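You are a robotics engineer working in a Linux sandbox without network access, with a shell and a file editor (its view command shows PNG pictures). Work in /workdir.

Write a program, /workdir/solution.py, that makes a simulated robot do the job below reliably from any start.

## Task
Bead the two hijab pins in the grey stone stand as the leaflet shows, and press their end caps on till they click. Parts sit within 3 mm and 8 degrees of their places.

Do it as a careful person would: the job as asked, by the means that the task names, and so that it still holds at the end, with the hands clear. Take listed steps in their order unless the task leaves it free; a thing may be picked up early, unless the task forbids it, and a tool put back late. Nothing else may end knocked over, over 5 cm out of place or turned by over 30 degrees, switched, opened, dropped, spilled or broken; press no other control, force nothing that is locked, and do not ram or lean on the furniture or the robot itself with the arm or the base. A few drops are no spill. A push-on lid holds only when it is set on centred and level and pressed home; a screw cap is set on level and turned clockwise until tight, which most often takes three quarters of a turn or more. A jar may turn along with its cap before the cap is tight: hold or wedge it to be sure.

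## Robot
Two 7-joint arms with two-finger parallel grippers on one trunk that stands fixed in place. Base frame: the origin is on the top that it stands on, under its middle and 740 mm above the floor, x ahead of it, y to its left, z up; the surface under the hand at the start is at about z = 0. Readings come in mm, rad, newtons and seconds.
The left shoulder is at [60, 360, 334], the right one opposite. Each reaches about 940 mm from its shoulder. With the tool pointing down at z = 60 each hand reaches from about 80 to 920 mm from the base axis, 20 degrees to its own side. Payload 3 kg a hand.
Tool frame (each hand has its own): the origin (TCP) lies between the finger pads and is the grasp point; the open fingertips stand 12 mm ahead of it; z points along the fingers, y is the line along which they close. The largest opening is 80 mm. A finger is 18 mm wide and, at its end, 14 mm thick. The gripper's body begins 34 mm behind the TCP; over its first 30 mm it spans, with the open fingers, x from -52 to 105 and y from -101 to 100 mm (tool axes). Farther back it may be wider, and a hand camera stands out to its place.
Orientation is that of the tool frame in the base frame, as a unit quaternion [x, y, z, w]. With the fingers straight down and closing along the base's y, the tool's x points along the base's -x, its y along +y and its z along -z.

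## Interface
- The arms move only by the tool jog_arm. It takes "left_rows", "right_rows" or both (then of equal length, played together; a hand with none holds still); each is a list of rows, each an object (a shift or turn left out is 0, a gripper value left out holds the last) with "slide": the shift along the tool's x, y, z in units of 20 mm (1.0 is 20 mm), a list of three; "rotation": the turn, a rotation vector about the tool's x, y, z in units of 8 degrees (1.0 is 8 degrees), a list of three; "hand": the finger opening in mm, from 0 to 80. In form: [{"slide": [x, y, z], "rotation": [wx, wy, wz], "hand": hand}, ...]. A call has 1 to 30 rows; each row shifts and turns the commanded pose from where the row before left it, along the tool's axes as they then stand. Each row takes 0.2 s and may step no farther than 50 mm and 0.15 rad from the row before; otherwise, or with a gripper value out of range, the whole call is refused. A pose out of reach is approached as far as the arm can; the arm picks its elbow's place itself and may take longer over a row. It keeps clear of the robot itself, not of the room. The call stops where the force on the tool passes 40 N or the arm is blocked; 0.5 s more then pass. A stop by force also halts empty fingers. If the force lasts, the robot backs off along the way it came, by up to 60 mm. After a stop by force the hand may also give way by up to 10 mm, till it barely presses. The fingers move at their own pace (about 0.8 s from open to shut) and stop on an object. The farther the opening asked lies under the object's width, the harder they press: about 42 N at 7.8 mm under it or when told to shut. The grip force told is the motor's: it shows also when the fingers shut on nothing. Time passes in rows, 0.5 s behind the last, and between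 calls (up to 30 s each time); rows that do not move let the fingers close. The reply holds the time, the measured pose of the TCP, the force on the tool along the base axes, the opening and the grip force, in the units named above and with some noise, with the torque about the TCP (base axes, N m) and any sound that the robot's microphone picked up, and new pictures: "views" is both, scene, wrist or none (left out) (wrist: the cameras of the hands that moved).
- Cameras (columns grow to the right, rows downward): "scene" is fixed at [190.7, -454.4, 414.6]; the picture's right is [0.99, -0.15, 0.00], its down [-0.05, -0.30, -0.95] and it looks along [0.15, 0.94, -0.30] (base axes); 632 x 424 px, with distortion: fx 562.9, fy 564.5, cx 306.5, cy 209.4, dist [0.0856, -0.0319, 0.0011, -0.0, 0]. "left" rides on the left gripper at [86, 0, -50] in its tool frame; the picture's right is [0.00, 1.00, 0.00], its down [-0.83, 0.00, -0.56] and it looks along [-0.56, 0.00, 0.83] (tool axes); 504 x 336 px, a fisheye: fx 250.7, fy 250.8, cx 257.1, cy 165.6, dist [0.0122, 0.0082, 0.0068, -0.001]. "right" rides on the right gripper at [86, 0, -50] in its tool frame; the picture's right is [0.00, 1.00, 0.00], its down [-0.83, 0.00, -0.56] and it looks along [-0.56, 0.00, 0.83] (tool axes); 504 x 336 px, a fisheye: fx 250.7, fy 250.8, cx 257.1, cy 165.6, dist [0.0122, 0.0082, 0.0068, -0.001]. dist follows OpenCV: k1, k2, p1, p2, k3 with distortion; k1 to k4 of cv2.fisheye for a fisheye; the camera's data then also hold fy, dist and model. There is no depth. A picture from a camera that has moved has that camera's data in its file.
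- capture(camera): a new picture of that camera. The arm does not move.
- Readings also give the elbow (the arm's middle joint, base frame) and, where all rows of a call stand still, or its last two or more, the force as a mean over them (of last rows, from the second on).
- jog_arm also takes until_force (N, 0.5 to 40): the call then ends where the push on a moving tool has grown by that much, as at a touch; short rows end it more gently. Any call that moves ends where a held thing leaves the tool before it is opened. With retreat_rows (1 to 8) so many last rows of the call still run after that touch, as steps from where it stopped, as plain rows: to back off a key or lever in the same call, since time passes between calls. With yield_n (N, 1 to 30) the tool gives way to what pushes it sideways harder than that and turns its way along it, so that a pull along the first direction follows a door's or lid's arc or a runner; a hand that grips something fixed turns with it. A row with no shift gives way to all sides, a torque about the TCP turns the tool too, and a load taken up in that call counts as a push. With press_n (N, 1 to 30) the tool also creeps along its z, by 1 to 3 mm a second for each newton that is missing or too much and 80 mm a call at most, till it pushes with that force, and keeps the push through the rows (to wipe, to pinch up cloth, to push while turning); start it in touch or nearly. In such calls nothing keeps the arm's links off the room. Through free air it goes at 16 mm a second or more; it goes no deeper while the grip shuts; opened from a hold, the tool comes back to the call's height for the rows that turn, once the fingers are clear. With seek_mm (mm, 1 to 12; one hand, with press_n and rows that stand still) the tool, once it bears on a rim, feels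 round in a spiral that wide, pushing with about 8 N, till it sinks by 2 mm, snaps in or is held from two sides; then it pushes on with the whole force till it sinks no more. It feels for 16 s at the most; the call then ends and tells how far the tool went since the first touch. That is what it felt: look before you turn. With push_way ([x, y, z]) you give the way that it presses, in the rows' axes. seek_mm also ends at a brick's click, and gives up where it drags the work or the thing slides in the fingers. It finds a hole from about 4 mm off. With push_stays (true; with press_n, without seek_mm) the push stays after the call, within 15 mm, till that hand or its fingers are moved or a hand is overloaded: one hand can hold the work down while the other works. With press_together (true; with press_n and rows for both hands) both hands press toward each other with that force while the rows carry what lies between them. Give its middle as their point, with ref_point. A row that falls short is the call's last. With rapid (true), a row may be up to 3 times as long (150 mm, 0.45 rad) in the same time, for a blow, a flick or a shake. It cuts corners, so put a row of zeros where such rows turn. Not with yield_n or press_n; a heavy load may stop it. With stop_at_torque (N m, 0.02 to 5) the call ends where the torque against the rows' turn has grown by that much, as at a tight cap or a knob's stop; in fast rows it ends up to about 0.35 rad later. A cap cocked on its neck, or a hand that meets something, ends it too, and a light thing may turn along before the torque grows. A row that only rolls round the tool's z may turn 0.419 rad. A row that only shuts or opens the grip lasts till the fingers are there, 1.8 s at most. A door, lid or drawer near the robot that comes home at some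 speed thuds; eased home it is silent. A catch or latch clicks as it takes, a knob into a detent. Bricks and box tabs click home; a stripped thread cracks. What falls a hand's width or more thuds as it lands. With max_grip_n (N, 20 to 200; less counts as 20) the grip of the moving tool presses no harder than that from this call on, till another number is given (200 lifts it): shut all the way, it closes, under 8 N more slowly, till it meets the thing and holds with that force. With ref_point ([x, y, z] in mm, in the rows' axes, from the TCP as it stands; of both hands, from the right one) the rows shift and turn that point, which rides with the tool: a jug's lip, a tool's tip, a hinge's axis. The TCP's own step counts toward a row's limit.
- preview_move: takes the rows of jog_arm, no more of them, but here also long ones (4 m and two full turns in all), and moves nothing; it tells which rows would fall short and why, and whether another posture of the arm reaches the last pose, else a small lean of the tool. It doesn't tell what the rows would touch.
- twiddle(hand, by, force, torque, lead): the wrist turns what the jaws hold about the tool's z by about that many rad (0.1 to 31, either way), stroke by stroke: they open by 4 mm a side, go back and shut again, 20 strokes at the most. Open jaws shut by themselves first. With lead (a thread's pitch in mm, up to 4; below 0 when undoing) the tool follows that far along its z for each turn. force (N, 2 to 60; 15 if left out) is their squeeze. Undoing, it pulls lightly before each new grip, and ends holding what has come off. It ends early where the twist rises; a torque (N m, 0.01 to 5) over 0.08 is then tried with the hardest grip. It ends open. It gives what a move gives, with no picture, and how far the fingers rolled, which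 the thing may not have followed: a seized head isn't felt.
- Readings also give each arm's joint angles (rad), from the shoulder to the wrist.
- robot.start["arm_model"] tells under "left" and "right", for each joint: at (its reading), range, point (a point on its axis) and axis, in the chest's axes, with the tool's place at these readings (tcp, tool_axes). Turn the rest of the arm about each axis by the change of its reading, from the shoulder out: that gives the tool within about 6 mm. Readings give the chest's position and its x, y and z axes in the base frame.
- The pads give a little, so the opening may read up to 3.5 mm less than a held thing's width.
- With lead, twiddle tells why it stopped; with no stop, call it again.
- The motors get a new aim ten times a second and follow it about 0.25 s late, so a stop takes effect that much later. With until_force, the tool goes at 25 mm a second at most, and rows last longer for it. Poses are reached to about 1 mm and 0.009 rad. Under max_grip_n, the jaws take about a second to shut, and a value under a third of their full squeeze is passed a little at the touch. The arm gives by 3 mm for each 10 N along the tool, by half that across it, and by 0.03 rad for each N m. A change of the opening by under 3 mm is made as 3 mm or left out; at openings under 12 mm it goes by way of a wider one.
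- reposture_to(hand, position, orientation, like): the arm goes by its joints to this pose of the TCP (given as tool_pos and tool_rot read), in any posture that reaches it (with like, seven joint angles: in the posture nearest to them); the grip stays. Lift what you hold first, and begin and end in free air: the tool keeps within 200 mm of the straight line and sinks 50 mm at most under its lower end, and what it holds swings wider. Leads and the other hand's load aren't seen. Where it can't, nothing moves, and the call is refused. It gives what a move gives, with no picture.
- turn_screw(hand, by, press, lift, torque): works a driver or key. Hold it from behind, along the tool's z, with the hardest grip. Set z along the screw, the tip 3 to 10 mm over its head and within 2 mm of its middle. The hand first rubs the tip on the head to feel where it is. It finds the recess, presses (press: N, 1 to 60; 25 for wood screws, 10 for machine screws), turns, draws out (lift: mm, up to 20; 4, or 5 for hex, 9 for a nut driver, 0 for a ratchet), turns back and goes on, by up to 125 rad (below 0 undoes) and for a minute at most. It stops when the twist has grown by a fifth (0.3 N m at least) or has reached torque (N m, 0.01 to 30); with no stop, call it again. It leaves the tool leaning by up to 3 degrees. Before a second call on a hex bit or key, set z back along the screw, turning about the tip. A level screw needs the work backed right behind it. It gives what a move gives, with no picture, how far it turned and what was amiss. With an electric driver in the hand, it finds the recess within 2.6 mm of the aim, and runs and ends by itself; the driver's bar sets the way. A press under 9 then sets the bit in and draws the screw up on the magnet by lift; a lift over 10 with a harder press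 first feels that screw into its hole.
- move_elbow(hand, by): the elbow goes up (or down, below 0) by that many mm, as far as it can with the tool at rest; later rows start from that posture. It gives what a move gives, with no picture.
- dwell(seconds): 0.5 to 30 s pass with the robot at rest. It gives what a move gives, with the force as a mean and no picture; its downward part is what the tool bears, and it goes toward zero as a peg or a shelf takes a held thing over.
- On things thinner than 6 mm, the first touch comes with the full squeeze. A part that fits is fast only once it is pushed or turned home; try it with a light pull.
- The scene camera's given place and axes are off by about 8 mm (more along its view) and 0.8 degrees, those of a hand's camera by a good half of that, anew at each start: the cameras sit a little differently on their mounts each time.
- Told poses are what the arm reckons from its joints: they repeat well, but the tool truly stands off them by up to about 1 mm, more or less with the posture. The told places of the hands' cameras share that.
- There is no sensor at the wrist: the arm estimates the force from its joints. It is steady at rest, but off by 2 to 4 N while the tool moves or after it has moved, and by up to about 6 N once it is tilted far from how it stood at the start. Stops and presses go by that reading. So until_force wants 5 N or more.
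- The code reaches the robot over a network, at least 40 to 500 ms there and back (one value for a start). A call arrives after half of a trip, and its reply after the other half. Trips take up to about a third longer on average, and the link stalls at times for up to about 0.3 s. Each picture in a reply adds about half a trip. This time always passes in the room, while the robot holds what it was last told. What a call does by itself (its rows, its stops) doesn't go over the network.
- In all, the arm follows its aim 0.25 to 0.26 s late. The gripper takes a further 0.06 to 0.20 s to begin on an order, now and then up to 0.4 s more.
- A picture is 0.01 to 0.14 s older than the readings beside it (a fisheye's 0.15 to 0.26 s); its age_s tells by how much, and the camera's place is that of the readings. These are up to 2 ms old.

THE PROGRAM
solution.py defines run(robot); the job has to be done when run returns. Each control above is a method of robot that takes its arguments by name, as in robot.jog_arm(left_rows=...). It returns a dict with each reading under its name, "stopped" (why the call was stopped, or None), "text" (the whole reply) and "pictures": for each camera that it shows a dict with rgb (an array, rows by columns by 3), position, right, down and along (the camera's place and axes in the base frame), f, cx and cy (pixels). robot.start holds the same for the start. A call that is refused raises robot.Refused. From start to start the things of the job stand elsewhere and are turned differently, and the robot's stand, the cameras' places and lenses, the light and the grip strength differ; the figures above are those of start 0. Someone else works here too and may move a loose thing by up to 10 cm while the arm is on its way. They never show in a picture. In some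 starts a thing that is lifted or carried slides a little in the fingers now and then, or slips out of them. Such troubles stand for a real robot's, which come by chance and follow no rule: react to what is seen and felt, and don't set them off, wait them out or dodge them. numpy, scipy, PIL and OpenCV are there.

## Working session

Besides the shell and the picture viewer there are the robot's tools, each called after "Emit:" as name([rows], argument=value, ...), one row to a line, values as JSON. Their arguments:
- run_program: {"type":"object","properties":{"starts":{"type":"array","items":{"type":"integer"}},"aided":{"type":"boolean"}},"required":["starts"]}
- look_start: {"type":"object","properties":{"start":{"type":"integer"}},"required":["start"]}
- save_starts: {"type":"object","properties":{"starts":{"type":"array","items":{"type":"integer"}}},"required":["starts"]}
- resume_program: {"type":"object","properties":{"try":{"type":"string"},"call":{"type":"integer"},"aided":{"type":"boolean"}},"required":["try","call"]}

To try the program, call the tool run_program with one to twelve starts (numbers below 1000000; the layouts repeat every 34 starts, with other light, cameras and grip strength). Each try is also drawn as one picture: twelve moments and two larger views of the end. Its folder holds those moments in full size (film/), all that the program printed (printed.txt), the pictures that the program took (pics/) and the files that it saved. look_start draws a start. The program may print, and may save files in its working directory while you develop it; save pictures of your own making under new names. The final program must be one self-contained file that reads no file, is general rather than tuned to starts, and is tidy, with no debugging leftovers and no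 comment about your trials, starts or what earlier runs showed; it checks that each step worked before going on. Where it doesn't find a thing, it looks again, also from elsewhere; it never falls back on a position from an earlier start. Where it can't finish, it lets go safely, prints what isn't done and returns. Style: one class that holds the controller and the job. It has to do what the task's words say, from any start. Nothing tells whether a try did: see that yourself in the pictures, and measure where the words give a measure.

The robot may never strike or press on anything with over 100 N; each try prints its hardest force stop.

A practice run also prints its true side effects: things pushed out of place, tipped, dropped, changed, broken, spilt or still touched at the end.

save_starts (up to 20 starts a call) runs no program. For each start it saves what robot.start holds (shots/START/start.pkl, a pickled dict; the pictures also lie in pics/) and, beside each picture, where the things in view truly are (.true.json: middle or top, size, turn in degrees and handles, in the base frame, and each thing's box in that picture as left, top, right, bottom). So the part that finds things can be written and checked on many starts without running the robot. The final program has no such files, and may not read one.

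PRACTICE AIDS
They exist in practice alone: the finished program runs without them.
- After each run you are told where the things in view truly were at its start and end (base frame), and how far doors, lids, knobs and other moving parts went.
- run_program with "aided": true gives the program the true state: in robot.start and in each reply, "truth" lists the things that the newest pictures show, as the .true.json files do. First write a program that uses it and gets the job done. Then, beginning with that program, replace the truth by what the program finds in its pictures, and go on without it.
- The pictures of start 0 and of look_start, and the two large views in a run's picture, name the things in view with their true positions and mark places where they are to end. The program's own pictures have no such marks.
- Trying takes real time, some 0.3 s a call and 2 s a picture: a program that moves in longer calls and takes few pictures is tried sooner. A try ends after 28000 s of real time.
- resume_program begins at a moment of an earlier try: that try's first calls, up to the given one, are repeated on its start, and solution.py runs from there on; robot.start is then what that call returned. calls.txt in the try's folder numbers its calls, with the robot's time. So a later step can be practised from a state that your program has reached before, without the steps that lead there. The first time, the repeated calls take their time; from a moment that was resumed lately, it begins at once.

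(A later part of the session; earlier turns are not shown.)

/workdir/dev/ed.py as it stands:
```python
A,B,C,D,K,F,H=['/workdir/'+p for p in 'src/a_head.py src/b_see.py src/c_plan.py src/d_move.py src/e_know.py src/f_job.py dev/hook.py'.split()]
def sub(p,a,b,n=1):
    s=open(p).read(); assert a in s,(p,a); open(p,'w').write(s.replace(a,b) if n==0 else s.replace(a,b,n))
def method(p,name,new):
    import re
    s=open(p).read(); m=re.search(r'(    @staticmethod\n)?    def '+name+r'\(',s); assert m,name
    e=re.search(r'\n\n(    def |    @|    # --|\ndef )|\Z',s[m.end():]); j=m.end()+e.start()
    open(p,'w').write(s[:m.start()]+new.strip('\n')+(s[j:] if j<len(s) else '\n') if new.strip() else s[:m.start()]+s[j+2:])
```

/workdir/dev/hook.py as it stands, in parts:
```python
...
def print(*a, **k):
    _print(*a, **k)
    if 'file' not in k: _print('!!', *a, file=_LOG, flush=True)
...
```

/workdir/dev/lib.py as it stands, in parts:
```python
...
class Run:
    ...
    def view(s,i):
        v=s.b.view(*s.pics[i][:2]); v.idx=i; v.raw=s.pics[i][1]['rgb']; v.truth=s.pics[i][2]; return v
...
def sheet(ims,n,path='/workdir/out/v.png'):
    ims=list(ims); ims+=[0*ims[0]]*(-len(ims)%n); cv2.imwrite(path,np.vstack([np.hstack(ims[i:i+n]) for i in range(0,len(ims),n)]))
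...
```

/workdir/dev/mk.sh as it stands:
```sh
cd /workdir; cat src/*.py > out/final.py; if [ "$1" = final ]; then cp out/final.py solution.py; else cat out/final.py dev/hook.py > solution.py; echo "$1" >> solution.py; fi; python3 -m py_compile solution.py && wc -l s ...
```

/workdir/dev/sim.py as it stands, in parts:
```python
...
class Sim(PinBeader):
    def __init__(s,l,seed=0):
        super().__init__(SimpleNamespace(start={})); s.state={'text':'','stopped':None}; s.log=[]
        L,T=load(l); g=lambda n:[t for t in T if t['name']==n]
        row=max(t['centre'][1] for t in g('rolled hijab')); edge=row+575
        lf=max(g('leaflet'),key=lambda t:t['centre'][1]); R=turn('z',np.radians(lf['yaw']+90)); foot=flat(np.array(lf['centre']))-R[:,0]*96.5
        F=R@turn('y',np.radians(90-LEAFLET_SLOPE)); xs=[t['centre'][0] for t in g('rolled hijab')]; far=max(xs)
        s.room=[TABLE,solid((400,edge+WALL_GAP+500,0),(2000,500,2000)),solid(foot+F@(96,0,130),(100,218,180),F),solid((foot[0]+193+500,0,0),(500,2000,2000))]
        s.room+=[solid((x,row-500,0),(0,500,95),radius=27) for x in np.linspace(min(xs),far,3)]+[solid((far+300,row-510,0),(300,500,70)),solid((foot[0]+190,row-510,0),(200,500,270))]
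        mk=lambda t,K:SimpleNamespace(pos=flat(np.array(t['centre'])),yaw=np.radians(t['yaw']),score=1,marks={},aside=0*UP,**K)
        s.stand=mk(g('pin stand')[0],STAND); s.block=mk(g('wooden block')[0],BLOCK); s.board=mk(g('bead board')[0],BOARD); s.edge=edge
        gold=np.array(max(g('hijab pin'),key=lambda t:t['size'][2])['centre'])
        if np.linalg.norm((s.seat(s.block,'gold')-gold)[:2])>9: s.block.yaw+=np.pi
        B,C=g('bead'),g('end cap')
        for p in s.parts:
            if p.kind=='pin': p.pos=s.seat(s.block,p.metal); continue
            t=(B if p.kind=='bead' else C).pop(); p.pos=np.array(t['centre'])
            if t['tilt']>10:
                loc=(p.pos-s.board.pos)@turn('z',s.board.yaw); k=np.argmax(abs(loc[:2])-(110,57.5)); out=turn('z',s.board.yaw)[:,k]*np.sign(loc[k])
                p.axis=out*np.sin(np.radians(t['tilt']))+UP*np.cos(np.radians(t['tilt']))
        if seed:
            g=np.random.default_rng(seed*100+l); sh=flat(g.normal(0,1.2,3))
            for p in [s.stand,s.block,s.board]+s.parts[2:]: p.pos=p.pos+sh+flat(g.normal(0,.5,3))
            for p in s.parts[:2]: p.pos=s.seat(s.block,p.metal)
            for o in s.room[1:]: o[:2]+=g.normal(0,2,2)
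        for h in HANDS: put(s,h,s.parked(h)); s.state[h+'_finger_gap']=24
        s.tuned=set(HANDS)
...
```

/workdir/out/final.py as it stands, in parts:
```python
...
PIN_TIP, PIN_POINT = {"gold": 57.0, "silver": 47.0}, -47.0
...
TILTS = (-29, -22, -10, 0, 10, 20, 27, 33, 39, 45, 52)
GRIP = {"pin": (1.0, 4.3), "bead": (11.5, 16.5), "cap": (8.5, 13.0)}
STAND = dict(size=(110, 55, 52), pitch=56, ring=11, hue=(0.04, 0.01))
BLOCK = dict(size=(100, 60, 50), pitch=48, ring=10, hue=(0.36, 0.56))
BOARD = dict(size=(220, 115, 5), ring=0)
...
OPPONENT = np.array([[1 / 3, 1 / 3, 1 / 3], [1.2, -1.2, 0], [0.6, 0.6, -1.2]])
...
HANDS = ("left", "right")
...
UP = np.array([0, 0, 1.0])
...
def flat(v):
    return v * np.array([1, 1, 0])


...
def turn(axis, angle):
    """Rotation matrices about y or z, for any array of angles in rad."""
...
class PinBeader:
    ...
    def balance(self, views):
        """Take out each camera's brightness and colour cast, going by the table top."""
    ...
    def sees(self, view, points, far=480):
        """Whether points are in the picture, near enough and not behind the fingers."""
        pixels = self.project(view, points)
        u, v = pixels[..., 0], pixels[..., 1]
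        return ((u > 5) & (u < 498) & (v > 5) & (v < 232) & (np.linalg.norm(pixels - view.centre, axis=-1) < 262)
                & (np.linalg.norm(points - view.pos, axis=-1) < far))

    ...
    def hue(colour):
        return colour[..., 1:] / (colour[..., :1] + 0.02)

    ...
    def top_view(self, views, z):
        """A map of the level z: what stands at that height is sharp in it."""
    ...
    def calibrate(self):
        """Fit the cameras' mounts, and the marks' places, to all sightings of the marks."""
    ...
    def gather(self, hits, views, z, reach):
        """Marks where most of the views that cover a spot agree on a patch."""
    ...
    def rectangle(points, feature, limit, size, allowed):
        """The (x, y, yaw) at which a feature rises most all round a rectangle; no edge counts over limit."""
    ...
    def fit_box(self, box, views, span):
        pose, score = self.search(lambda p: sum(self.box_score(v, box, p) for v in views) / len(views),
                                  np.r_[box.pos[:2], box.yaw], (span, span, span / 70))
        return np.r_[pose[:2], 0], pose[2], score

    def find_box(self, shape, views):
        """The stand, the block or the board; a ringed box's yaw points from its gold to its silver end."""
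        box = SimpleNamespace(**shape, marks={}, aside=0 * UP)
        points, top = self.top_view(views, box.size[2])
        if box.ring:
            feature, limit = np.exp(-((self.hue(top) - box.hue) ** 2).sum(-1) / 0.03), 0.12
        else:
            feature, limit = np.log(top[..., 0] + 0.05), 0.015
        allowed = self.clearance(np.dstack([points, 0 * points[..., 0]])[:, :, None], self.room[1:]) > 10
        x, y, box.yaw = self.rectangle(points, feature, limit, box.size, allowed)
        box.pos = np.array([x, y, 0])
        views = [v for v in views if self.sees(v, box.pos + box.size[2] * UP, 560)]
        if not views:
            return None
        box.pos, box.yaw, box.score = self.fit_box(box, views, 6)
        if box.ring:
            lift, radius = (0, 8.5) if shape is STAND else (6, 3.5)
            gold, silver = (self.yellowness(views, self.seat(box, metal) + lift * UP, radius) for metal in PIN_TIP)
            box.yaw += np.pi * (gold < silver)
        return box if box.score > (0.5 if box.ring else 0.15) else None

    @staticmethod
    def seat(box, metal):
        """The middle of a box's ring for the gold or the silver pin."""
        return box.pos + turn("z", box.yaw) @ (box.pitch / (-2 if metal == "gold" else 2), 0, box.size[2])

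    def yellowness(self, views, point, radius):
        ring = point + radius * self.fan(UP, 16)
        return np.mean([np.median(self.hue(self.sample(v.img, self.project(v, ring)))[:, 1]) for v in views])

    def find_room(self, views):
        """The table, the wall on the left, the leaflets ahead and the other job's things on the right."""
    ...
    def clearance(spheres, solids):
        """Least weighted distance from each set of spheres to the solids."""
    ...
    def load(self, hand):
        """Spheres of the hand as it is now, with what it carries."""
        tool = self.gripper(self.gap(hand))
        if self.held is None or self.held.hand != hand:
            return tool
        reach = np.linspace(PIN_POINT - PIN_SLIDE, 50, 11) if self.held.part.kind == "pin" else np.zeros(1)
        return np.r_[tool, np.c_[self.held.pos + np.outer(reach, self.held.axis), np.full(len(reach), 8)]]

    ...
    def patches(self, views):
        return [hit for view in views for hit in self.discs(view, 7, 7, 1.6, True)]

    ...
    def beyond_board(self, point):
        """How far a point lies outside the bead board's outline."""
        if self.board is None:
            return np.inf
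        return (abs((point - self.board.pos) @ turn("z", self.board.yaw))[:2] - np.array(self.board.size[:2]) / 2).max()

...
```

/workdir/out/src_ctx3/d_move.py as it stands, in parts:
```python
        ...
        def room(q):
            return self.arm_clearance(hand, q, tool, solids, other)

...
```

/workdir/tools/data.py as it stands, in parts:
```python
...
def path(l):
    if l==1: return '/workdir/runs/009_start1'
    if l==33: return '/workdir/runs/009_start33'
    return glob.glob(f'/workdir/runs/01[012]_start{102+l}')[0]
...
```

```bash
cd /workdir; cat > dev/t9.py <<'E'
import sys; sys.path.insert(0,'/workdir/dev')
from lib import *
r=Run('033_start170'); b=r.b; ims=[]
for k in (0,10,20):
    V=[r.view(i) for i in range(k,k+10)]
    b.find_room(V); print('wall',b.room[1][:3], 'leaflet',b.room[2][:3])
    box=SimpleNamespace(**STAND)
    points, top = b.top_view(V,52)
    feature = np.exp(-((b.hue(top) - box.hue) ** 2).sum(-1) / 0.03)
    allowed = b.clearance(np.dstack([points, 0 * points[..., 0]])[:, :, None], b.room[1:]) > 10
    print(b.rectangle(points, feature, .12, box.size, allowed), b.hue(top)[(347+20)//2,(565+130)//2])
    x=b.find_box(STAND,V); print(x and (x.pos,x.score))
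    rgb=np.clip(top@np.linalg.inv(OPPONENT).T*130,0,255)[...,::-1].astype(np.uint8)
    ims.append(rgb[::-1,::-1]); ims.append(np.dstack([feature*255,feature*255,feature*255*allowed]).astype(np.uint8)[::-1,::-1])
sheet(ims,2)
E
OMP_NUM_THREADS=1 python3 dev/t9.py; grep -h -o "g [01]\.[0-9] " runs/033_*/log.txt | sort | uniq -c
```

```text
wall [ 400. 1145.    0.] leaflet [741.95 338.    77.25]
[348.   566.     3.07] [ 0.02 -0.02]
(array([347.16, 564.72,   0.  ]), 0.7511339549954505)
wall [ 400. 1147.    0.] leaflet [743.95 434.    77.25]
[348.   566.     3.07] [ 0.01 -0.03]
(array([346.49, 564.21,   0.  ]), 0.732052177040264)
wall [ 400. 1147.    0.] leaflet [741.95 376.    77.25]
[346.   566.     3.07] [ 0.03 -0.02]
(array([347.04, 565.15,   0.  ]), 0.6964964814602382)
     13 g 0.0 
      1 g 0.8 
      2 g 1.0 
     42 g 1.1 
     24 g 1.4 
     11 g 1.6 
     13 g 1.7 
```

View /workdir/out/v.png

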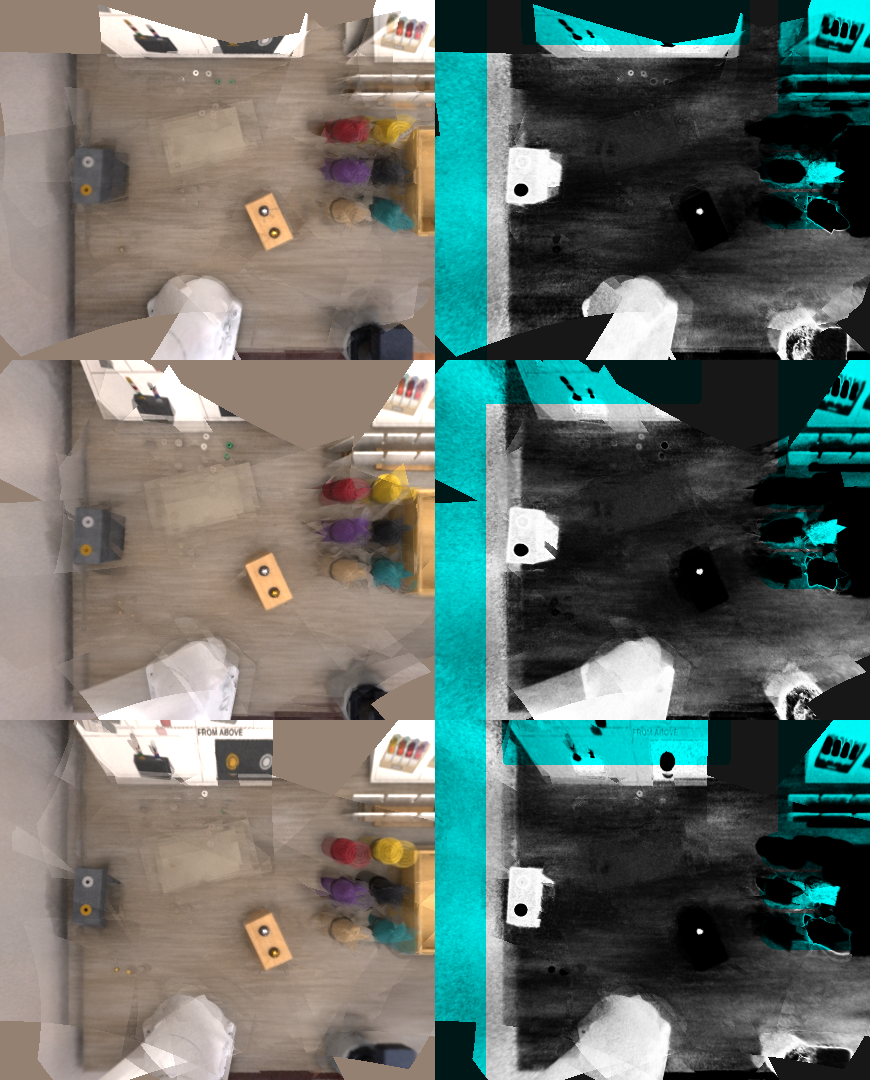

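```bash
cd /workdir; cat > dev/t9.py <<'E'
import sys; sys.path.insert(0,'/workdir/dev')
from lib import *
r=Run('033_start170'); b=r.b; ims=[]
b.mount={h:np.zeros(6) for h in HANDS}
for k in (0,10):
    views=V=[r.view(i) for i in range(k,k+10)]
    b.balance(V); hits=b.patches(V)
    for reach in (13, 6):
        b.marks = [mark for mark in b.gather(hits, views, 7, reach) if len(mark.sightings) > 3]
        b.calibrate()
    print(b.gain,b.mount)
    b.find_room(V); print('wall',b.room[1][:3], 'leaflet',b.room[2][:3])
    box=SimpleNamespace(**STAND)
    points, top = b.top_view(V,52)
    feature = np.exp(-((b.hue(top) - box.hue) ** 2).sum(-1) / 0.03)
    allowed = b.clearance(np.dstack([points, 0 * points[..., 0]])[:, :, None], b.room[1:]) > 10
    print(b.rectangle(points, feature, .12, box.size, allowed), b.hue(top)[(347+20)//2,(565+130)//2])
    x=b.find_box(STAND,V); print(x and (x.pos,x.score))
    rgb=np.clip(top@np.linalg.inv(OPPONENT).T*130,0,255)[...,::-1].astype(np.uint8)
    ims.append(rgb[::-1,::-1]); ims.append(np.dstack([feature*255,feature*255,feature*255*allowed]).astype(np.uint8)[::-1,::-1])
sheet(ims,2)
E
OMP_NUM_THREADS=1 python3 dev/t9.py
```

```text
{'left': array([0.01, 0.01, 0.01]), 'right': array([0.01, 0.01, 0.01])} {'left': array([-0.31,  3.42,  1.86, -0.01,  0.01, -0.  ]), 'right': array([ 0.11,  0.02, -3.36, -0.  , -0.  ,  0.01])}
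wall [ 400. 1147.    0.] leaflet [741.95 344.    77.25]
[372.   540.     1.43] [ 0.02 -0.02]
None
{'left': array([0.01, 0.01, 0.01]), 'right': array([0.02, 0.01, 0.02])} {'left': array([-1.02,  2.32, -0.06,  0.  ,  0.01, -0.  ]), 'right': array([ 0.43, -0.7 , -2.95,  0.  , -0.  ,  0.  ])}
wall [ 400. 1149.    0.] leaflet [745.95 436.    77.25]
[ 68.   -56.     2.06] [ 0.02 -0.04]
None
```

```bash
cd /workdir; cp -r src out/src_ctx7a; cd dev; cat > e9.py <<'E'
from ed import *
method(B,'rectangle','''
    @staticmethod
    def rectangles(points, feature, limit, size, allowed):
        """The places and yaws at which a feature rises most all round a rectangle; no edge counts over limit."""
        slope = np.array(np.gradient(cv2.GaussianBlur(feature.astype(np.float32), (0, 0), 1.0)))
        slope *= limit / np.maximum(np.hypot(*slope), limit)
        source = -(np.gradient(slope[0], axis=0) + np.gradient(slope[1], axis=1)).astype(np.float32)
        offsets = 2.0 * np.moveaxis(np.mgrid[-64:65, -64:65], 0, -1)
        best, yaws = np.zeros((2, *source.shape))
        for yaw in np.radians(np.arange(0, 180, 2)):
            inside = (np.array(size[:2]) / 2 - abs(offsets @ turn("z", yaw)[:2, :2])).min(-1)
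            fit = cv2.filter2D(source, -1, np.clip(inside / 2 + 0.5, 0, 1).astype(np.float32)) * allowed
            yaws[fit > best] = yaw
            best = np.maximum(best, fit)
        peaks = (best == maximum_filter(best, 9)) & (best > 0)
        return [(flat(points[peaks][k]), yaws[peaks][k]) for k in np.argsort(-best[peaks])[:8]]
''')
method(B,'find_box','''
    def find_box(self, shape, views):
        """The stand, the block or the board; a ringed box's yaw points from its gold to its silver end."""
        points, top = self.top_view(views, shape["size"][2])
        if shape["ring"]:
            feature, limit = np.exp(-((self.hue(top) - shape["hue"]) ** 2).sum(-1) / 0.03), 0.12
        else:
            feature, limit = np.log(top[..., 0] + 0.05), 0.015
        allowed = self.clearance(np.dstack([points, 0 * points[..., 0]])[:, :, None], self.room[1:]) > 10
        for pos, yaw in self.rectangles(points, feature, limit, shape["size"], allowed):
            box = SimpleNamespace(**shape, pos=pos, yaw=yaw, marks={}, aside=0 * UP)
            near = [v for v in views if self.sees(v, pos + box.size[2] * UP, 560)]
            if not near:
                continue
            box.pos, box.yaw, box.score = self.fit_box(box, near, 6)
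            if box.ring:
                lift, radius = (0, 8.5) if shape is STAND else (6, 3.5)
                gold, silver = (self.yellowness(near, self.seat(box, metal) + lift * UP, radius) for metal in PIN_TIP)
                box.yaw += np.pi * (gold < silver)
            if box.score > (0.5 if box.ring else 0.15):
                return box
        return None
''')
sub(A,'"pin": (1.0, 4.3)','"pin": (0.4, 4.3)')
E
python3 e9.py; cd ..; sh dev/mk.sh; cat > dev/t9.py <<'E'
import sys; sys.path.insert(0,'/workdir/dev')
from lib import *
names=sorted(x.split('/')[-1] for p in ('027','028','030','032','033') for x in glob.glob(f'/workdir/runs/{p}_*'))[int(sys.argv[1])::2]
for name in names:
    r=Run(name); b=r.b
    b.mount={h:np.zeros(6) for h in HANDS}
    views=V=[r.view(i) for i in range(10)]
    T={t['name']:t for v in V for t in v.truth}
    b.balance(V); hits=b.patches(V)
    for reach in (13, 6):
        b.marks = [mark for mark in b.gather(hits, views, 7, reach) if len(mark.sightings) > 3]
        b.calibrate()
    b.find_room(V); out=name[4:]
    for shape,tn in ((STAND,'pin stand'),(BLOCK,'wooden block'),(BOARD,'bead board')):
        points, top = b.top_view(views, shape["size"][2])
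        if shape["ring"]: feature, limit = np.exp(-((b.hue(top) - shape["hue"]) ** 2).sum(-1) / 0.03), 0.12
        else: feature, limit = np.log(top[..., 0] + 0.05), 0.015
        allowed = b.clearance(np.dstack([points, 0 * points[..., 0]])[:, :, None], b.room[1:]) > 10
        res=[]
        for pos,yaw in b.rectangles(points, feature, limit, shape["size"], allowed):
            box = SimpleNamespace(**shape, pos=pos, yaw=yaw); near = [v for v in views if b.sees(v, pos + box.size[2] * UP, 560)]
            if not near: continue
            p,y,s=b.fit_box(box,near,6); res.append((np.linalg.norm(p[:2]-T[tn]['centre'][:2])<4 if tn in T else False,s,len(near)))
        k=[i for i,x in enumerate(res) if x[0]]
        f=max([x for x in res if not x[0]],key=lambda x:x[1])
        out+=f' | {tn[:4]} rank {k} {res[k[0]][1] if k else 0:.2f} false {f[1]:.2f}/{f[2]}'
    print(out,flush=True)
E
(OMP_NUM_THREADS=1 python3 dev/t9.py 0 > out/a0.txt & OMP_NUM_THREADS=1 python3 dev/t9.py 1 > out/a1.txt; wait); cat out/a0.txt out/a1.txt
```

```text
1845 solution.py
start16 | pin  rank [0] 0.79 false 0.57/1 | wood rank [0] 0.91 false 0.49/5 | bead rank [0] 0.27 false 0.19/3
start18 | pin  rank [0] 0.81 false 0.53/1 | wood rank [0] 0.88 false 0.50/6 | bead rank [0] 0.31 false 0.34/1
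start21 | pin  rank [0] 0.75 false 0.38/5 | wood rank [0] 0.91 false 0.47/6 | bead rank [0] 0.24 false 0.21/3
start24 | pin  rank [0] 0.84 false 0.45/1 | wood rank [0] 0.88 false 0.53/6 | bead rank [0] 0.28 false 0.20/5
start33 | pin  rank [0] 0.79 false 0.41/1 | wood rank [0] 0.93 false 0.51/7 | bead rank [0] 0.27 false 0.25/2
start19 | pin  rank [0] 0.79 false 0.40/1 | wood rank [0] 0.89 false 0.48/6 | bead rank [0] 0.27 false 0.26/1
start26 | pin  rank [0] 0.74 false 0.52/5 | wood rank [1, 2] 0.90 false 0.45/4 | bead rank [0] 0.27 false 0.28/1
start28 | pin  rank [0] 0.82 false 0.56/9 | wood rank [0] 0.95 false 0.49/6 | bead rank [0] 0.27 false 0.25/1
start30 | pin  rank [0] 0.74 false 0.51/5 | wood rank [0] 0.89 false 0.48/7 | bead rank [0] 0.25 false 0.33/1
start6 | pin  rank [0] 0.81 false 0.50/1 | wood rank [0] 0.96 false 0.47/5 | bead rank [0] 0.27 false 0.26/1
start22 | pin  rank [0] 0.74 false 0.43/3 | wood rank [0] 0.91 false 0.47/5 | bead rank [0] 0.24 false 0.21/1
start32 | pin  rank [0] 0.80 false 0.53/7 | wood rank [0] 0.92 false 0.51/6 | bead rank [0] 0.29 false 0.37/1
start139 | pin  rank [0] 0.68 false 0.52/1 | wood rank [0] 0.91 false 0.48/6 | bead rank [0] 0.28 false 0.25/1
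start146 | pin  rank [0] 0.80 false 0.61/1 | wood rank [0] 0.85 false 0.48/6 | bead rank [0] 0.25 false 0.18/1
start158 | pin  rank [0] 0.76 false 0.43/1 | wood rank [0] 0.89 false 0.48/4 | bead rank [0] 0.25 false 0.22/1
start171 | pin  rank [0] 0.87 false 0.53/1 | wood rank [0] 0.94 false 0.52/8 | bead rank [0] 0.26 false 0.25/2
start173 | pin  rank [0] 0.69 false 0.49/2 | wood rank [0] 0.89 false 0.46/6 | bead rank [0] 0.24 false 0.23/1
start17 | pin  rank [0] 0.80 false 0.45/5 | wood rank [0] 0.89 false 0.56/7 | bead rank [0, 4] 0.24 false 0.25/2
start20 | pin  rank [0] 0.82 false 0.42/1 | wood rank [0] 0.86 false 0.48/7 | bead rank [0] 0.28 false 0.20/6
start23 | pin  rank [0] 0.74 false 0.45/1 | wood rank [0] 0.89 false 0.49/7 | bead rank [0] 0.28 false 0.28/1
start25 | pin  rank [0] 0.82 false 0.43/1 | wood rank [0, 1] 0.86 false 0.52/6 | bead rank [0] 0.25 false 0.24/3
start14 | pin  rank [0] 0.80 false 0.48/1 | wood rank [0] 0.95 false 0.48/6 | bead rank [0] 0.25 false 0.18/6
start22 | pin  rank [0] 0.75 false 0.54/5 | wood rank [0] 0.92 false 0.47/5 | bead rank [0] 0.24 false 0.21/1
start27 | pin  rank [0] 0.81 false 0.48/5 | wood rank [0] 0.87 false 0.50/6 | bead rank [0] 0.27 false 0.21/1
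start29 | pin  rank [0] 0.82 false 0.45/1 | wood rank [0] 0.91 false 0.48/6 | bead rank [0] 0.26 false 0.25/1
start32 | pin  rank [0] 0.79 false 0.53/1 | wood rank [0] 0.88 false 0.50/6 | bead rank [0] 0.29 false 0.37/1
start16 | pin  rank [0] 0.85 false 0.61/1 | wood rank [0] 0.94 false 0.48/6 | bead rank [0] 0.26 false 0.19/6
start23 | pin  rank [0] 0.75 false 0.42/6 | wood rank [0] 0.90 false 0.49/7 | bead rank [0] 0.28 false 0.29/1
start136 | pin  rank [0] 0.70 false 0.48/7 | wood rank [0] 0.91 false 0.47/7 | bead rank [0] 0.28 false 0.25/3
start143 | pin  rank [0] 0.75 false 0.46/6 | wood rank [0] 0.92 false 0.45/6 | bead rank [0] 0.27 false 0.25/3
start150 | pin  rank [0] 0.82 false 0.48/1 | wood rank [0] 0.98 false 0.49/7 | bead rank [0] 0.29 false 0.24/3
start170 | pin  rank [3] 0.71 false 0.51/1 | wood rank [0] 0.87 false 0.49/6 | bead rank [0] 0.30 false 0.23/3
start172 | pin  rank [0] 0.78 false 0.38/1 | wood rank [0] 0.86 false 0.46/8 | bead rank [0] 0.28 false 0.22/3
```

```bash
cd /workdir/dev; cat > e9.py <<'E'
from ed import *
sub(B,'for k in np.argsort(-best[peaks])[:8]]','for k in np.argsort(-best[peaks])]')
method(B,'find_box','''
    def find_box(self, shape, views):
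        """The stand, the block or the board; a ringed box's yaw points from its gold to its silver end."""
        points, top = self.top_view(views, shape["size"][2])
        if shape["ring"]:
            feature, limit, count, least = np.exp(-((self.hue(top) - shape["hue"]) ** 2).sum(-1) / 0.03), 0.12, 12, 0.58
        else:
            feature, limit, count, least = np.log(top[..., 0] + 0.05), 0.015, 1, 0.15
        allowed = self.clearance(np.dstack([points, 0 * points[..., 0]])[:, :, None], self.room[1:]) > 10
        best = None
        for pos, yaw in self.rectangles(points, feature, limit, shape["size"], allowed)[:count]:
            box = SimpleNamespace(**shape, pos=pos, yaw=yaw, marks={}, aside=0 * UP)
            if near := [v for v in views if self.sees(v, pos + box.size[2] * UP, 560)]:
                box.pos, box.yaw, box.score = self.fit_box(box, near, 6)
                if box.score > (best.score + 0.03 if best else least):
                    best, witnesses = box, near
        if best and best.ring:
            lift, radius = (0, 8.5) if shape is STAND else (6, 3.5)
            gold, silver = (self.yellowness(witnesses, self.seat(best, metal) + lift * UP, radius) for metal in PIN_TIP)
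            best.yaw += np.pi * (gold < silver)
        return best
''')
E
python3 e9.py; cd ..; sh dev/mk.sh; grep -v '^    \.' runs/033_start172/log.txt | grep -v '> hover' | cut -c1-220 | sed -n 6,120p
```

```text
1844 solution.py
[35 44s] > seat_pin <gold pin [252.8 130.5  50. ] >
[35 44s] > tune right
[48]   calibrate -> None [ 1.35  2.42 -5.16][-0.15 -0.02  0.13] [-2.24  2.96  2.98][-0.25  0.01 -0.03]
[55]   measure_seat block -> [254.55 130.35  50.  ]  TRUE [254.0, 131.0, 55.0] tilt 0
[55 79s] > grasp <gold pin [254.6 130.3  50. ] > <r t25 h350 c1.0 p[253. 130.  88.] y0> [254.55 130.35  88.  ]
[60 87s] > plant_pin <gold pin [254.6 130.3  50. ] > stand
TEST DROP gold pin [240. 320. 181.]
!! Setback: the gold pin slipped from the fingers.
[66 96s] > seat_pin <gold pin None >
[66 96s] > hunt_pin <gold pin None >
[77]   shows <gold pin [231.3 293.9  52. ] > -> False 
[77]   shows <gold pin [231.3 293.9  52. ] > -> False 
[77]   shows <gold pin [231.3 293.9  52. ] > -> False 
[108]   inspect_pin <gold pin [224.6 346.7   5.6] [-1.   -0.04 -0.  ]> -> True guess [219.45 346.94   2.78] 0.81 TRUE [219.0, 347.0, 6.0] tilt 90
[108 171s] > lift_pin <gold pin [224.6 346.7   5.6] [-1.   -0.04 -0.  ]>
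[111 179s] > grasp <gold pin [224.6 346.7   5.6] [-1.   -0.04 -0.  ]> <r t10 h-133 c2.2 p[257. 348.   6.] y0> [256.57 347.93   5.6 ]
[119 189s] > lay_pin <gold pin [224.6 346.7   5.6] [-1.   -0.04 -0.  ]>
!! Setback: the gold pin has to be taken another way.
[127 207s] > seat_pin <gold pin None [ 1. -0. -0.]>
[127 207s] > hunt_pin <gold pin None [ 1. -0. -0.]>
[150]   inspect_pin <gold pin [430.8 141.1   5.6] [ 1.  0. -0.]> -> True guess [435.19 140.95   6.93] 0.86 TRUE [435.0, 141.0, 6.0] tilt 90
[150 250s] > lift_pin <gold pin [430.8 141.1   5.6] [ 1.  0. -0.]>
[152 256s] > grasp <gold pin [430.8 141.1   5.6] [ 1.  0. -0.]> <r t-22 h0 c2.7 p[469. 141.   6.] y0> [468.81 141.23   5.6 ]
[158 264s] > plant_pin <gold pin [430.8 141.1   5.6] [ 1.  0. -0.]> stand
!! Setback: the gold pin slipped from the fingers.
[160 267s] > seat_pin <gold pin None [ 1.  0. -0.]>
[160 267s] > hunt_pin <gold pin None [ 1.  0. -0.]>
[188]   inspect_pin <gold pin [476.1  22.3   5.6] [ 0.4  -0.92 -0.  ]> -> True guess [476.81  19.07   8.93] 0.84 TRUE [478.0, 18.0, 6.0] tilt 90
[188 324s] > lift_pin <gold pin [476.1  22.3   5.6] [ 0.4  -0.92 -0.  ]>
[189 327s] > grasp <gold pin [476.1  22.3   5.6] [ 0.4  -0.92 -0.  ]> <r t52 h-67 c2.6 p[463.  52.   6.] y0> [463.39  51.69   5.6 ]
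!! Setback: the fingers did not close rightly on the gold pin.
[197 339s] > seat_pin <gold pin None [ 0.4  -0.92 -0.  ]>
[197 339s] > hunt_pin <gold pin None [ 0.4  -0.92 -0.  ]>
[226]   inspect_pin <gold pin [476.4  22.8   5.6] [ 0.38 -0.92 -0.  ]> -> True guess [477.67  17.94   6.07] 0.71 TRUE [478.0, 18.0, 6.0] tilt 90
[226 396s] > lift_pin <gold pin [476.4  22.8   5.6] [ 0.38 -0.92 -0.  ]>
[230 407s] > grasp <gold pin [476.4  22.8   5.6] [ 0.38 -0.92 -0.  ]> <l t52 h-67 c2.7 p[464.  52.   6.] y0> [464.12  52.37   5.6 ]
[236 415s] > lay_pin <gold pin [476.4  22.8   5.6] [ 0.38 -0.92 -0.  ]>
!! Setback: the gold pin has to be taken another way.
[244 434s] > seat_pin <gold pin None [0. 1. 0.]>
[244 434s] > hunt_pin <gold pin None [0. 1. 0.]>
[266]   inspect_pin <gold pin [368.8 410.4   5.6] [ 0.02  1.   -0.  ]> -> True guess [369.13 414.87   8.  ] 0.85 TRUE [369.0, 416.0, 6.0] tilt 90
[266 477s] > lift_pin <gold pin [368.8 410.4   5.6] [ 0.02  1.   -0.  ]>
[269 485s] > grasp <gold pin [368.8 410.4   5.6] [ 0.02  1.   -0.  ]> <l t-22 h89 c2.2 p[370. 448.   6.] y0> [369.67 448.38   5.6 ]
[278 495s] > plant_pin <gold pin [368.8 410.4   5.6] [ 0.02  1.   -0.  ]> stand
[288 509s] > survey
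[319]   calibrate -> None [ 1.35  2.42 -5.16][-0.15 -0.02  0.13] [-2.24  2.96  2.98][-0.25  0.01 -0.03]
[319]   survey -> None <gold pin [368.8 410.4   5.6] [ 0.02  1.   -0.  ]> <silver pin [308.3 131.7  50. ] > <green bead [417.2 401.4   5. ] > <blue bead [311.9 381.9   5. ] > <white bead [511.3 483.4   5. ] > <pink bead 
!! Setback: the stand did not show where it was.
[319 548s] > seat_pin <gold pin [368.8 410.4   5.6] [ 0.02  1.   -0.  ]>
[319 548s] > plant_pin <gold pin [368.8 410.4   5.6] [ 0.02  1.   -0.  ]> stand
[328]   measure_seat stand -> [292.62 242.97  52.  ]  TRUE [353.0, 222.0, 148.0] tilt 0
[328 568s] > lower_onto <l t68.0 h180 c0.2 p[292. 244.  90.] y0> [-74.81   0.    41.33] [292.62 242.97  52.  ] 2.60 12
[337]   shows <gold pin [292.4 243.5  52. ] > -> True 
[337 584s] > seat_pin <silver pin [308.3 131.7  50. ] >
[337 584s] > tune right
[345]   measure_seat block -> [309.   131.43  50.  ]  TRUE [309.0, 132.0, 50.0] tilt 0
[345 595s] > grasp <silver pin [309.  131.4  50. ] > <r t25 h240 c1.0 p[308. 132.  78.] y0> [309.   131.43  78.  ]
[351 604s] > plant_pin <silver pin [309.  131.4  50. ] > stand
TEST DROP silver pin [326. 197. 171.]
!! Setback: the silver pin slipped from the fingers.
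[357 612s] > seat_pin <silver pin None >
[357 612s] > hunt_pin <silver pin None >
[367]   shows <silver pin [308.3 131.7  50. ] > -> False 
[367]   shows <silver pin [308.3 131.7  50. ] > -> False 
[367]   shows <silver pin [308.3 131.7  50. ] > -> False 
[376]   shows <silver pin [300.1 188.   52. ] > -> False 
[376]   shows <silver pin [300.1 188.   52. ] > -> False 
[376]   shows <silver pin [300.1 188.   52. ] > -> False 
[405]   inspect_pin <silver pin None > -> False guess [330.1  445.49  30.17] 0.68 TRUE [384.0, 262.0, 6.0] tilt 90
[414]   inspect_pin <silver pin [384.1 261.4   5.6] [ 0.02  1.   -0.  ]> -> True guess [384.39 267.05   3.25] 0.62 TRUE [384.0, 262.0, 6.0] tilt 90
[414 704s] > lift_pin <silver pin [384.1 261.4   5.6] [ 0.02  1.   -0.  ]>
[418 714s] > grasp <silver pin [384.1 261.4   5.6] [ 0.02  1.   -0.  ]> <l t45 h269 c2.3 p[385. 289.   6.] y0> [384.59 289.39   5.6 ]
!! Setback: the fingers met something over the silver pin.
[424 723s] > seat_pin <silver pin None [ 0.02  1.   -0.  ]>
[424 723s] > hunt_pin <silver pin None [ 0.02  1.   -0.  ]>
[434]   shows <silver pin [308.3 131.7  50. ] > -> False 
[434]   shows <silver pin [308.3 131.7  50. ] > -> False 
[434]   shows <silver pin [308.3 131.7  50. ] > -> False 
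[443]   shows <silver pin [300.1 188.   52. ] > -> False 
[443]   shows <silver pin [300.1 188.   52. ] > -> False 
[443]   shows <silver pin [300.1 188.   52. ] > -> False 
[466]   inspect_pin <silver pin [383.6 260.3   5.6] [ 0.03  1.   -0.  ]> -> True guess [383.73 266.1   17.07] 0.56 TRUE [384.0, 262.0, 6.0] tilt 90
[466 790s] > lift_pin <silver pin [383.6 260.3   5.6] [ 0.03  1.   -0.  ]>
[467 793s] > grasp <silver pin [383.6 260.3   5.6] [ 0.03  1.   -0.  ]> <l t52 h268 c2.3 p[384. 288.   6.] y0> [384.49 288.24   5.6 ]
!! Setback: the fingers did not close rightly on the silver pin.
[475 806s] > seat_pin <silver pin None [ 0.03  1.   -0.  ]>
[475 806s] > hunt_pin <silver pin None [ 0.03  1.   -0.  ]>
[486]   shows <silver pin [308.3 131.7  50. ] > -> False 
[486]   shows <silver pin [308.3 131.7  50. ] > -> False 
[486]   shows <silver pin [308.3 131.7  50. ] > -> False 
[495]   shows <silver pin [300.1 188.   52. ] > -> False 
[495]   shows <silver pin [300.1 188.   52. ] > -> False 
[495]   shows <silver pin [300.1 188.   52. ] > -> False 
[525]   inspect_pin <silver pin None > -> False guess [593.28 327.66  51.58] 0.53 TRUE [406.0, 250.0, 6.0] tilt 90
[534]   inspect_pin <silver pin [405.6 250.2  19. ] [-0.17  0.94 -0.29]> -> True guess [403.46 253.33  32.25] 0.51 TRUE [406.0, 250.0, 6.0] tilt 90
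[534 903s] > lift_pin <silver pin [405.6 250.2  19. ] [-0.17  0.94 -0.29]>
[537 913s] > grasp <silver pin [405.6 250.2  19. ] [-0.17  0.94 -0.29]> <r t0 h280 c0.4 p[411. 220.  28.] y0> [410.97 220.1   28.37]
!! Setback: the fingers did not close rightly on the silver pin.
[545 925s] > seat_pin <silver pin None [-0.17  0.94 -0.29]>
[545 925s] > hunt_pin <silver pin None [-0.17  0.94 -0.29]>
[555]   shows <silver pin [308.3 131.7  50. ] > -> False 
[555]   shows <silver pin [308.3 131.7  50. ] > -> False 
[555]   shows <silver pin [308.3 131.7  50. ] > -> False 
[564]   shows <silver pin [300.1 188.   52. ] > -> False 
[564]   shows <silver pin [300.1 188.   52. ] > -> False 
[564]   shows <silver pin [300.1 188.   52. ] > -> False 
[588]   inspect_pin <silver pin [406.6 250.2   5.6] [-0.19  0.98 -0.  ]> -> True guess [405.01 253.98   8.84] 0.72 TRUE [406.0, 250.0, 6.0] tilt 90
[588 995s] > lift_pin <silver pin [406.6 250.2   5.6] [-0.19  0.98 -0.  ]>
[591 1004s] > grasp <silver pin [406.6 250.2   5.6] [-0.19  0.98 -0.  ]> <l t33 h146 c0.4 p[409. 236.   6.] y0> [409.22 236.46   5.6 ]
!! Setback: the fingers met something over the silver pin.
[597 1013s] > seat_pin <silver pin None [-0.19  0.98 -0.  ]>
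[597 1013s] > hunt_pin <silver pin None [-0.19  0.98 -0.  ]>
[607]   shows <silver pin [308.3 131.7  50. ] > -> False 
[607]   shows <silver pin [308.3 131.7  50. ] > -> False 
[607]   shows <silver pin [308.3 131.7  50. ] > -> False 
```

```bash
cd /workdir; cat > dev/tl.py <<'E'
import pickle,sys
P=pickle.load(open(f'/workdir/runs/{sys.argv[1]}/log.pkl','rb'))[0]
last={}
for h,p,t,n in P:
    for x in t:
        if x['name'] in('pin stand','wooden block','bead board','leaflet_','divider holder'):
            s=(x['centre'],x.get('turn',x.get('yaw')))
            if x['name'] not in last or last[x['name']][0]!=s: print(last.get(x['name'],(0,0))[1],'->',n,x['name'],s)
            last[x['name']]=(s,n)
E
python3 dev/tl.py 033_start172;  awk '/^\[108 171s\] > lift_pin/,/^\[160 267s\] > seat_pin/' runs/033_start172/log.txt | cut -c1-160
```

```text
0 -> 5 pin stand ([238.0, 266.0, 26.0], -78.0)
0 -> 5 bead board ([487.0, 290.0, 3.0], -90.0)
0 -> 5 wooden block ([276.0, 141.0, 25.0], 25.0)
55 -> 70 wooden block ([276.0, 140.0, 25.0], 26.0)
108 -> 130 pin stand ([296.0, 216.0, 26.0], -82.0)
108 -> 130 wooden block ([285.0, 129.0, 25.0], 8.0)
345 -> 361 wooden block ([286.0, 128.0, 25.0], 7.0)
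887 -> 917 bead board ([490.0, 290.0, 3.0], -89.0)
[108 171s] > lift_pin <gold pin [224.6 346.7   5.6] [-1.   -0.04 -0.  ]>
[108 171s] > hover <r t10 h-133 c2.2 p[257. 348.   6.] y0>
    .109 rep r [366.2 308.2 208.5] F [-1.2, -0.6, -1.5] g 24.1 
    .110 rep r [310.  330.6 106.1] F [-1.7, -0.4, -2.1] g 24.1 
    .111 rep r [255.8 347.4  56.2] F [1.1, -1.5, -0.5] g 24.1 
[111 179s] > grasp <gold pin [224.6 346.7   5.6] [-1.   -0.04 -0.  ]> <r t10 h-133 c2.2 p[257. 348.   6.] y0> [256.57 347.93   5.6 ]
    .112 jog r [257.1 347.7  57.3] F [-2.0, -0.1, -1.4] g 24.1 
    .113 jog r [256.8 347.8  57.2] F [-1.2, -0.5, -1.8] g 31.9 
    .114 jog r [256.6 348.1  29.6] F [-1.4, 0.1, -0.7] g 31.9 
    .115 jog r [256.6 347.7  27.8] F [-0.5, 0.5, -0.7] g 31.9 
    .116 jog r [256.4 347.4  28.8] F [1.1, -0.2, -0.8] g 31.9 
    .117 jog r [256.3 347.4  14.5] F [-1.0, -1.8, -3.0] g 31.9 7
    .118 jog r [256.4 347.5  14.8] F [0.0, 0.2, -1.8] g 1.1 
    .119 jog r [255.9 347.   56.4] F [-0.5, -0.9, -2.0] g 1.1 
[119 189s] > lay_pin <gold pin [224.6 346.7   5.6] [-1.   -0.04 -0.  ]>
[119 189s] > hover <r t10 h0 c1.5 p[430. 140.   6.] y0>
    .120 rep r [323.9 296.   78.8] F [-0.2, 0.0, -2.4] g 1.1 
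    .121 rep r [373.1 225.6  97.7] F [0.1, 1.5, -5.2] g 1.1 
    .122 rep r [397.5 138.6 111.9] F [-0.7, 0.4, -3.5] g 1.1 
    .123 rep r [397.9 139.4  64.6] F [1.1, -1.4, -0.7] g 1.1 
    .124 jog r [398.6 140.3  14.7] F [-0.3, -0.6, -1.2] g 1.1 5
    .125 jog r [398.7 140.2  14.7] F [0.9, -0.5, -0.9] g 24.1 
    .126 jog r [398.2 140.   64.3] F [0.0, 1.2, -1.6] g 24.1 
!! Setback: the gold pin has to be taken another way.
    .127 jog r [398.2 140.  109.5] F [0.4, 0.4, -2.8] g 24.1 15
[127 207s] > seat_pin <gold pin None [ 1. -0. -0.]>
[127 207s] > hunt_pin <gold pin None [ 1. -0. -0.]>
[127 207s] > hover <r t30 h345 c0.2 p[430. 140.   0.] y0>
    .128 rep r [402.2 147.3 208.7] F [4.3, 0.0, -3.4] g 24.1 
[130 210s] > hover <r t15 h285 c0.1 p[430. 140.   0.] y0>
    .131 rep r [436.6 116.2 208.7] F [-2.2, -0.5, -2.1] g 24.1 
[133 214s] > hover <r t40 h180 c0.2 p[430. 140.   0.] y0>
    .134 rep r [472.3 125.7 195.1] F [-1.4, -0.5, -0.5] g 24.1 
    .135 rep r [494.3 140.  199.8] F [0.2, 0.0, -1.8] g 24.1 
[137 219s] > hover <r t25 h225 c0.1 p[430. 140.   0.] y0>
    .138 rep r [438.2 147.6 210.1] F [1.2, 1.2, -3.5] g 24.1 
[140 222s] > hover <r t30 h210 c0.1 p[435. 141.   7.] y0>
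    .141 rep r [467.  159.4 110.7] F [-1.3, -2.8, -2.8] g 24.1 
[143 242s] > hover <r t15 h255 c0.1 p[435. 141.   7.] y0>
    .144 rep r [437.5 150.3 116.2] F [-2.2, -1.0, -2.7] g 24.1 
[146 246s] > hover <r t40 h330 c0.2 p[435. 141.   7.] y0>
    .147 rep r [437.5 150.2 164.2] F [-1.3, -1.6, -1.4] g 24.1 
    .148 rep r [389.1 167.5 102.7] F [-0.5, -0.1, -1.3] g 24.1 
[150]   inspect_pin <gold pin [430.8 141.1   5.6] [ 1.  0. -0.]> -> True guess [435.19 140.95   6.93] 0.86 TRUE [435.0, 141.0, 6.0] tilt 90
[150 250s] > lift_pin <gold pin [430.8 141.1   5.6] [ 1.  0. -0.]>
[150 250s] > hover <r t-22 h0 c2.7 p[469. 141.   6.] y0>
    .151 rep r [425.3 138.9  66.1] F [0.9, -2.6, -1.1] g 24.1 
    .152 rep r [468.9 141.   57.5] F [-2.8, -1.6, -2.4] g 24.1 
[152 256s] > grasp <gold pin [430.8 141.1   5.6] [ 1.  0. -0.]> <r t-22 h0 c2.7 p[469. 141.   6.] y0> [468.81 141.23   5.6 ]
    .153 jog r [468.6 141.   57.7] F [-2.6, -1.5, -2.2] g 24.1 
    .154 jog r [468.  141.4  58. ] F [-0.1, -0.4, -1.5] g 32.2 
    .155 jog r [469.  141.1  30. ] F [1.0, -0.5, -0.7] g 32.2 
    .156 jog r [469.2 141.2  16.4] F [-0.1, -0.3, -2.1] g 32.2 7
    .157 jog r [469.2 141.2  16.4] F [0.2, 0.3, -2.2] g 1.1 
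    .158 jog r [468.4 140.9  58.2] F [-1.0, -1.3, -0.6] g 1.1 
[158 264s] > plant_pin <gold pin [430.8 141.1   5.6] [ 1.  0. -0.]> stand
[158 264s] > hover <r t68.0 h170 c0.4 p[231. 294.  90.] y0>
    .159 rep r [468.2 139.5 248.8] F [-2.6, -0.3, -1.9] g 1.1 
    .160 rep r [455.3 149.3 242.2] F [-1.4, -0.5, -3.0] g 0.0  heard: thud stopped (right hand): the held thing left the tool; the commanded pose is now the mea
!! Setback: the gold pin slipped from the fingers.
[160 267s] > seat_pin <gold pin None [ 1.  0. -0.]>
```

```bash
cd /workdir; for s in a_head.py:86 a_head.py:155 c_plan.py:71 c_plan.py:77 c_plan.py:121 d_move.py:32 e_know.py:132 f_job.py:70 f_job.py:226 f_job.py:468; do sed -n "${s#*:}p" src/${s%:*}; done; sed -n 110,122p src/c_plan.py
```

```text
                    + [(60, y, z, 101 if z < 150 else 75) for y in (-360, 360) for z in (60, 85, 115, 140, 200, 240, 280)])
                                      axis=UP, last_seen=None, views=[], box="block" if kind == "pin" else None, done=False)
        return [self.placed(link * mirror, *frame) for link, frame in zip(LINKS, frames)] + [self.placed(tool, pos, rot)]
            out.append(solid(self.board.pos, np.array(self.board.size) * (0.5, 0.5, 1), turn("z", self.board.yaw), 1, 12))
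                       self.apart(np.concatenate(links[2:], 1), np.concatenate(self.body(other, other_joints, PALM)[1:])) - 14], 0)
            scattered = (rng.dirichlet((0.7, 0.7, 0.7), (count, 7)) * anchors.T).sum(2) + rng.normal(0, 0.35, (count, 7))
            found, _ = self.search(lambda p: self.part_score(view, part.kind, p, UP + 0 * p), part.pos, (3, 3, 0), 5, 96)
        return COLLAR_HEIGHT + sum(HEIGHT["bead"] for p in self.parts if p.kind == "bead" and p.done and p.metal == pin.metal)
                if needed > least and (slide := self.slide_plan(name, shift)) and (left := leeway(name, shift)) < needed:
        if not self.shows(part, [self.look(hands[0])]) and not self.is_there(part, self.look_at(part.pos, 190, hands, 3)):
        least = (cdist(spheres[..., :3].reshape(-1, 3), others[:, :3]) - others[:, 3]).min(1)
        return (least.reshape(spheres.shape[:-1]) - spheres[..., 3]).min(-1)

    def arm_clearance(self, hand, joints, tool, solids, other_joints):
        """For each posture, the room left to the solids, the arm's own links and the other arm."""
        other = HANDS[hand == "left"]
        links = self.body(hand, joints, tool)
        front = np.concatenate([*links[4:-1], links[-1][:, tool[:, 3] > 0]], 1)
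        own = [self.apart(a, b) - 16 for a, b in zip(front, np.concatenate(links[1:3], 1))]
        return np.min([self.clearance(np.concatenate(links[2:-1], 1), solids) - 6, self.clearance(links[-1], solids),
                       self.apart(np.concatenate([links[3], front], 1), KEEP_OUT), own,
                       self.apart(np.concatenate(links[2:], 1), np.concatenate(self.body(other, other_joints, PALM)[1:])) - 14], 0)
```

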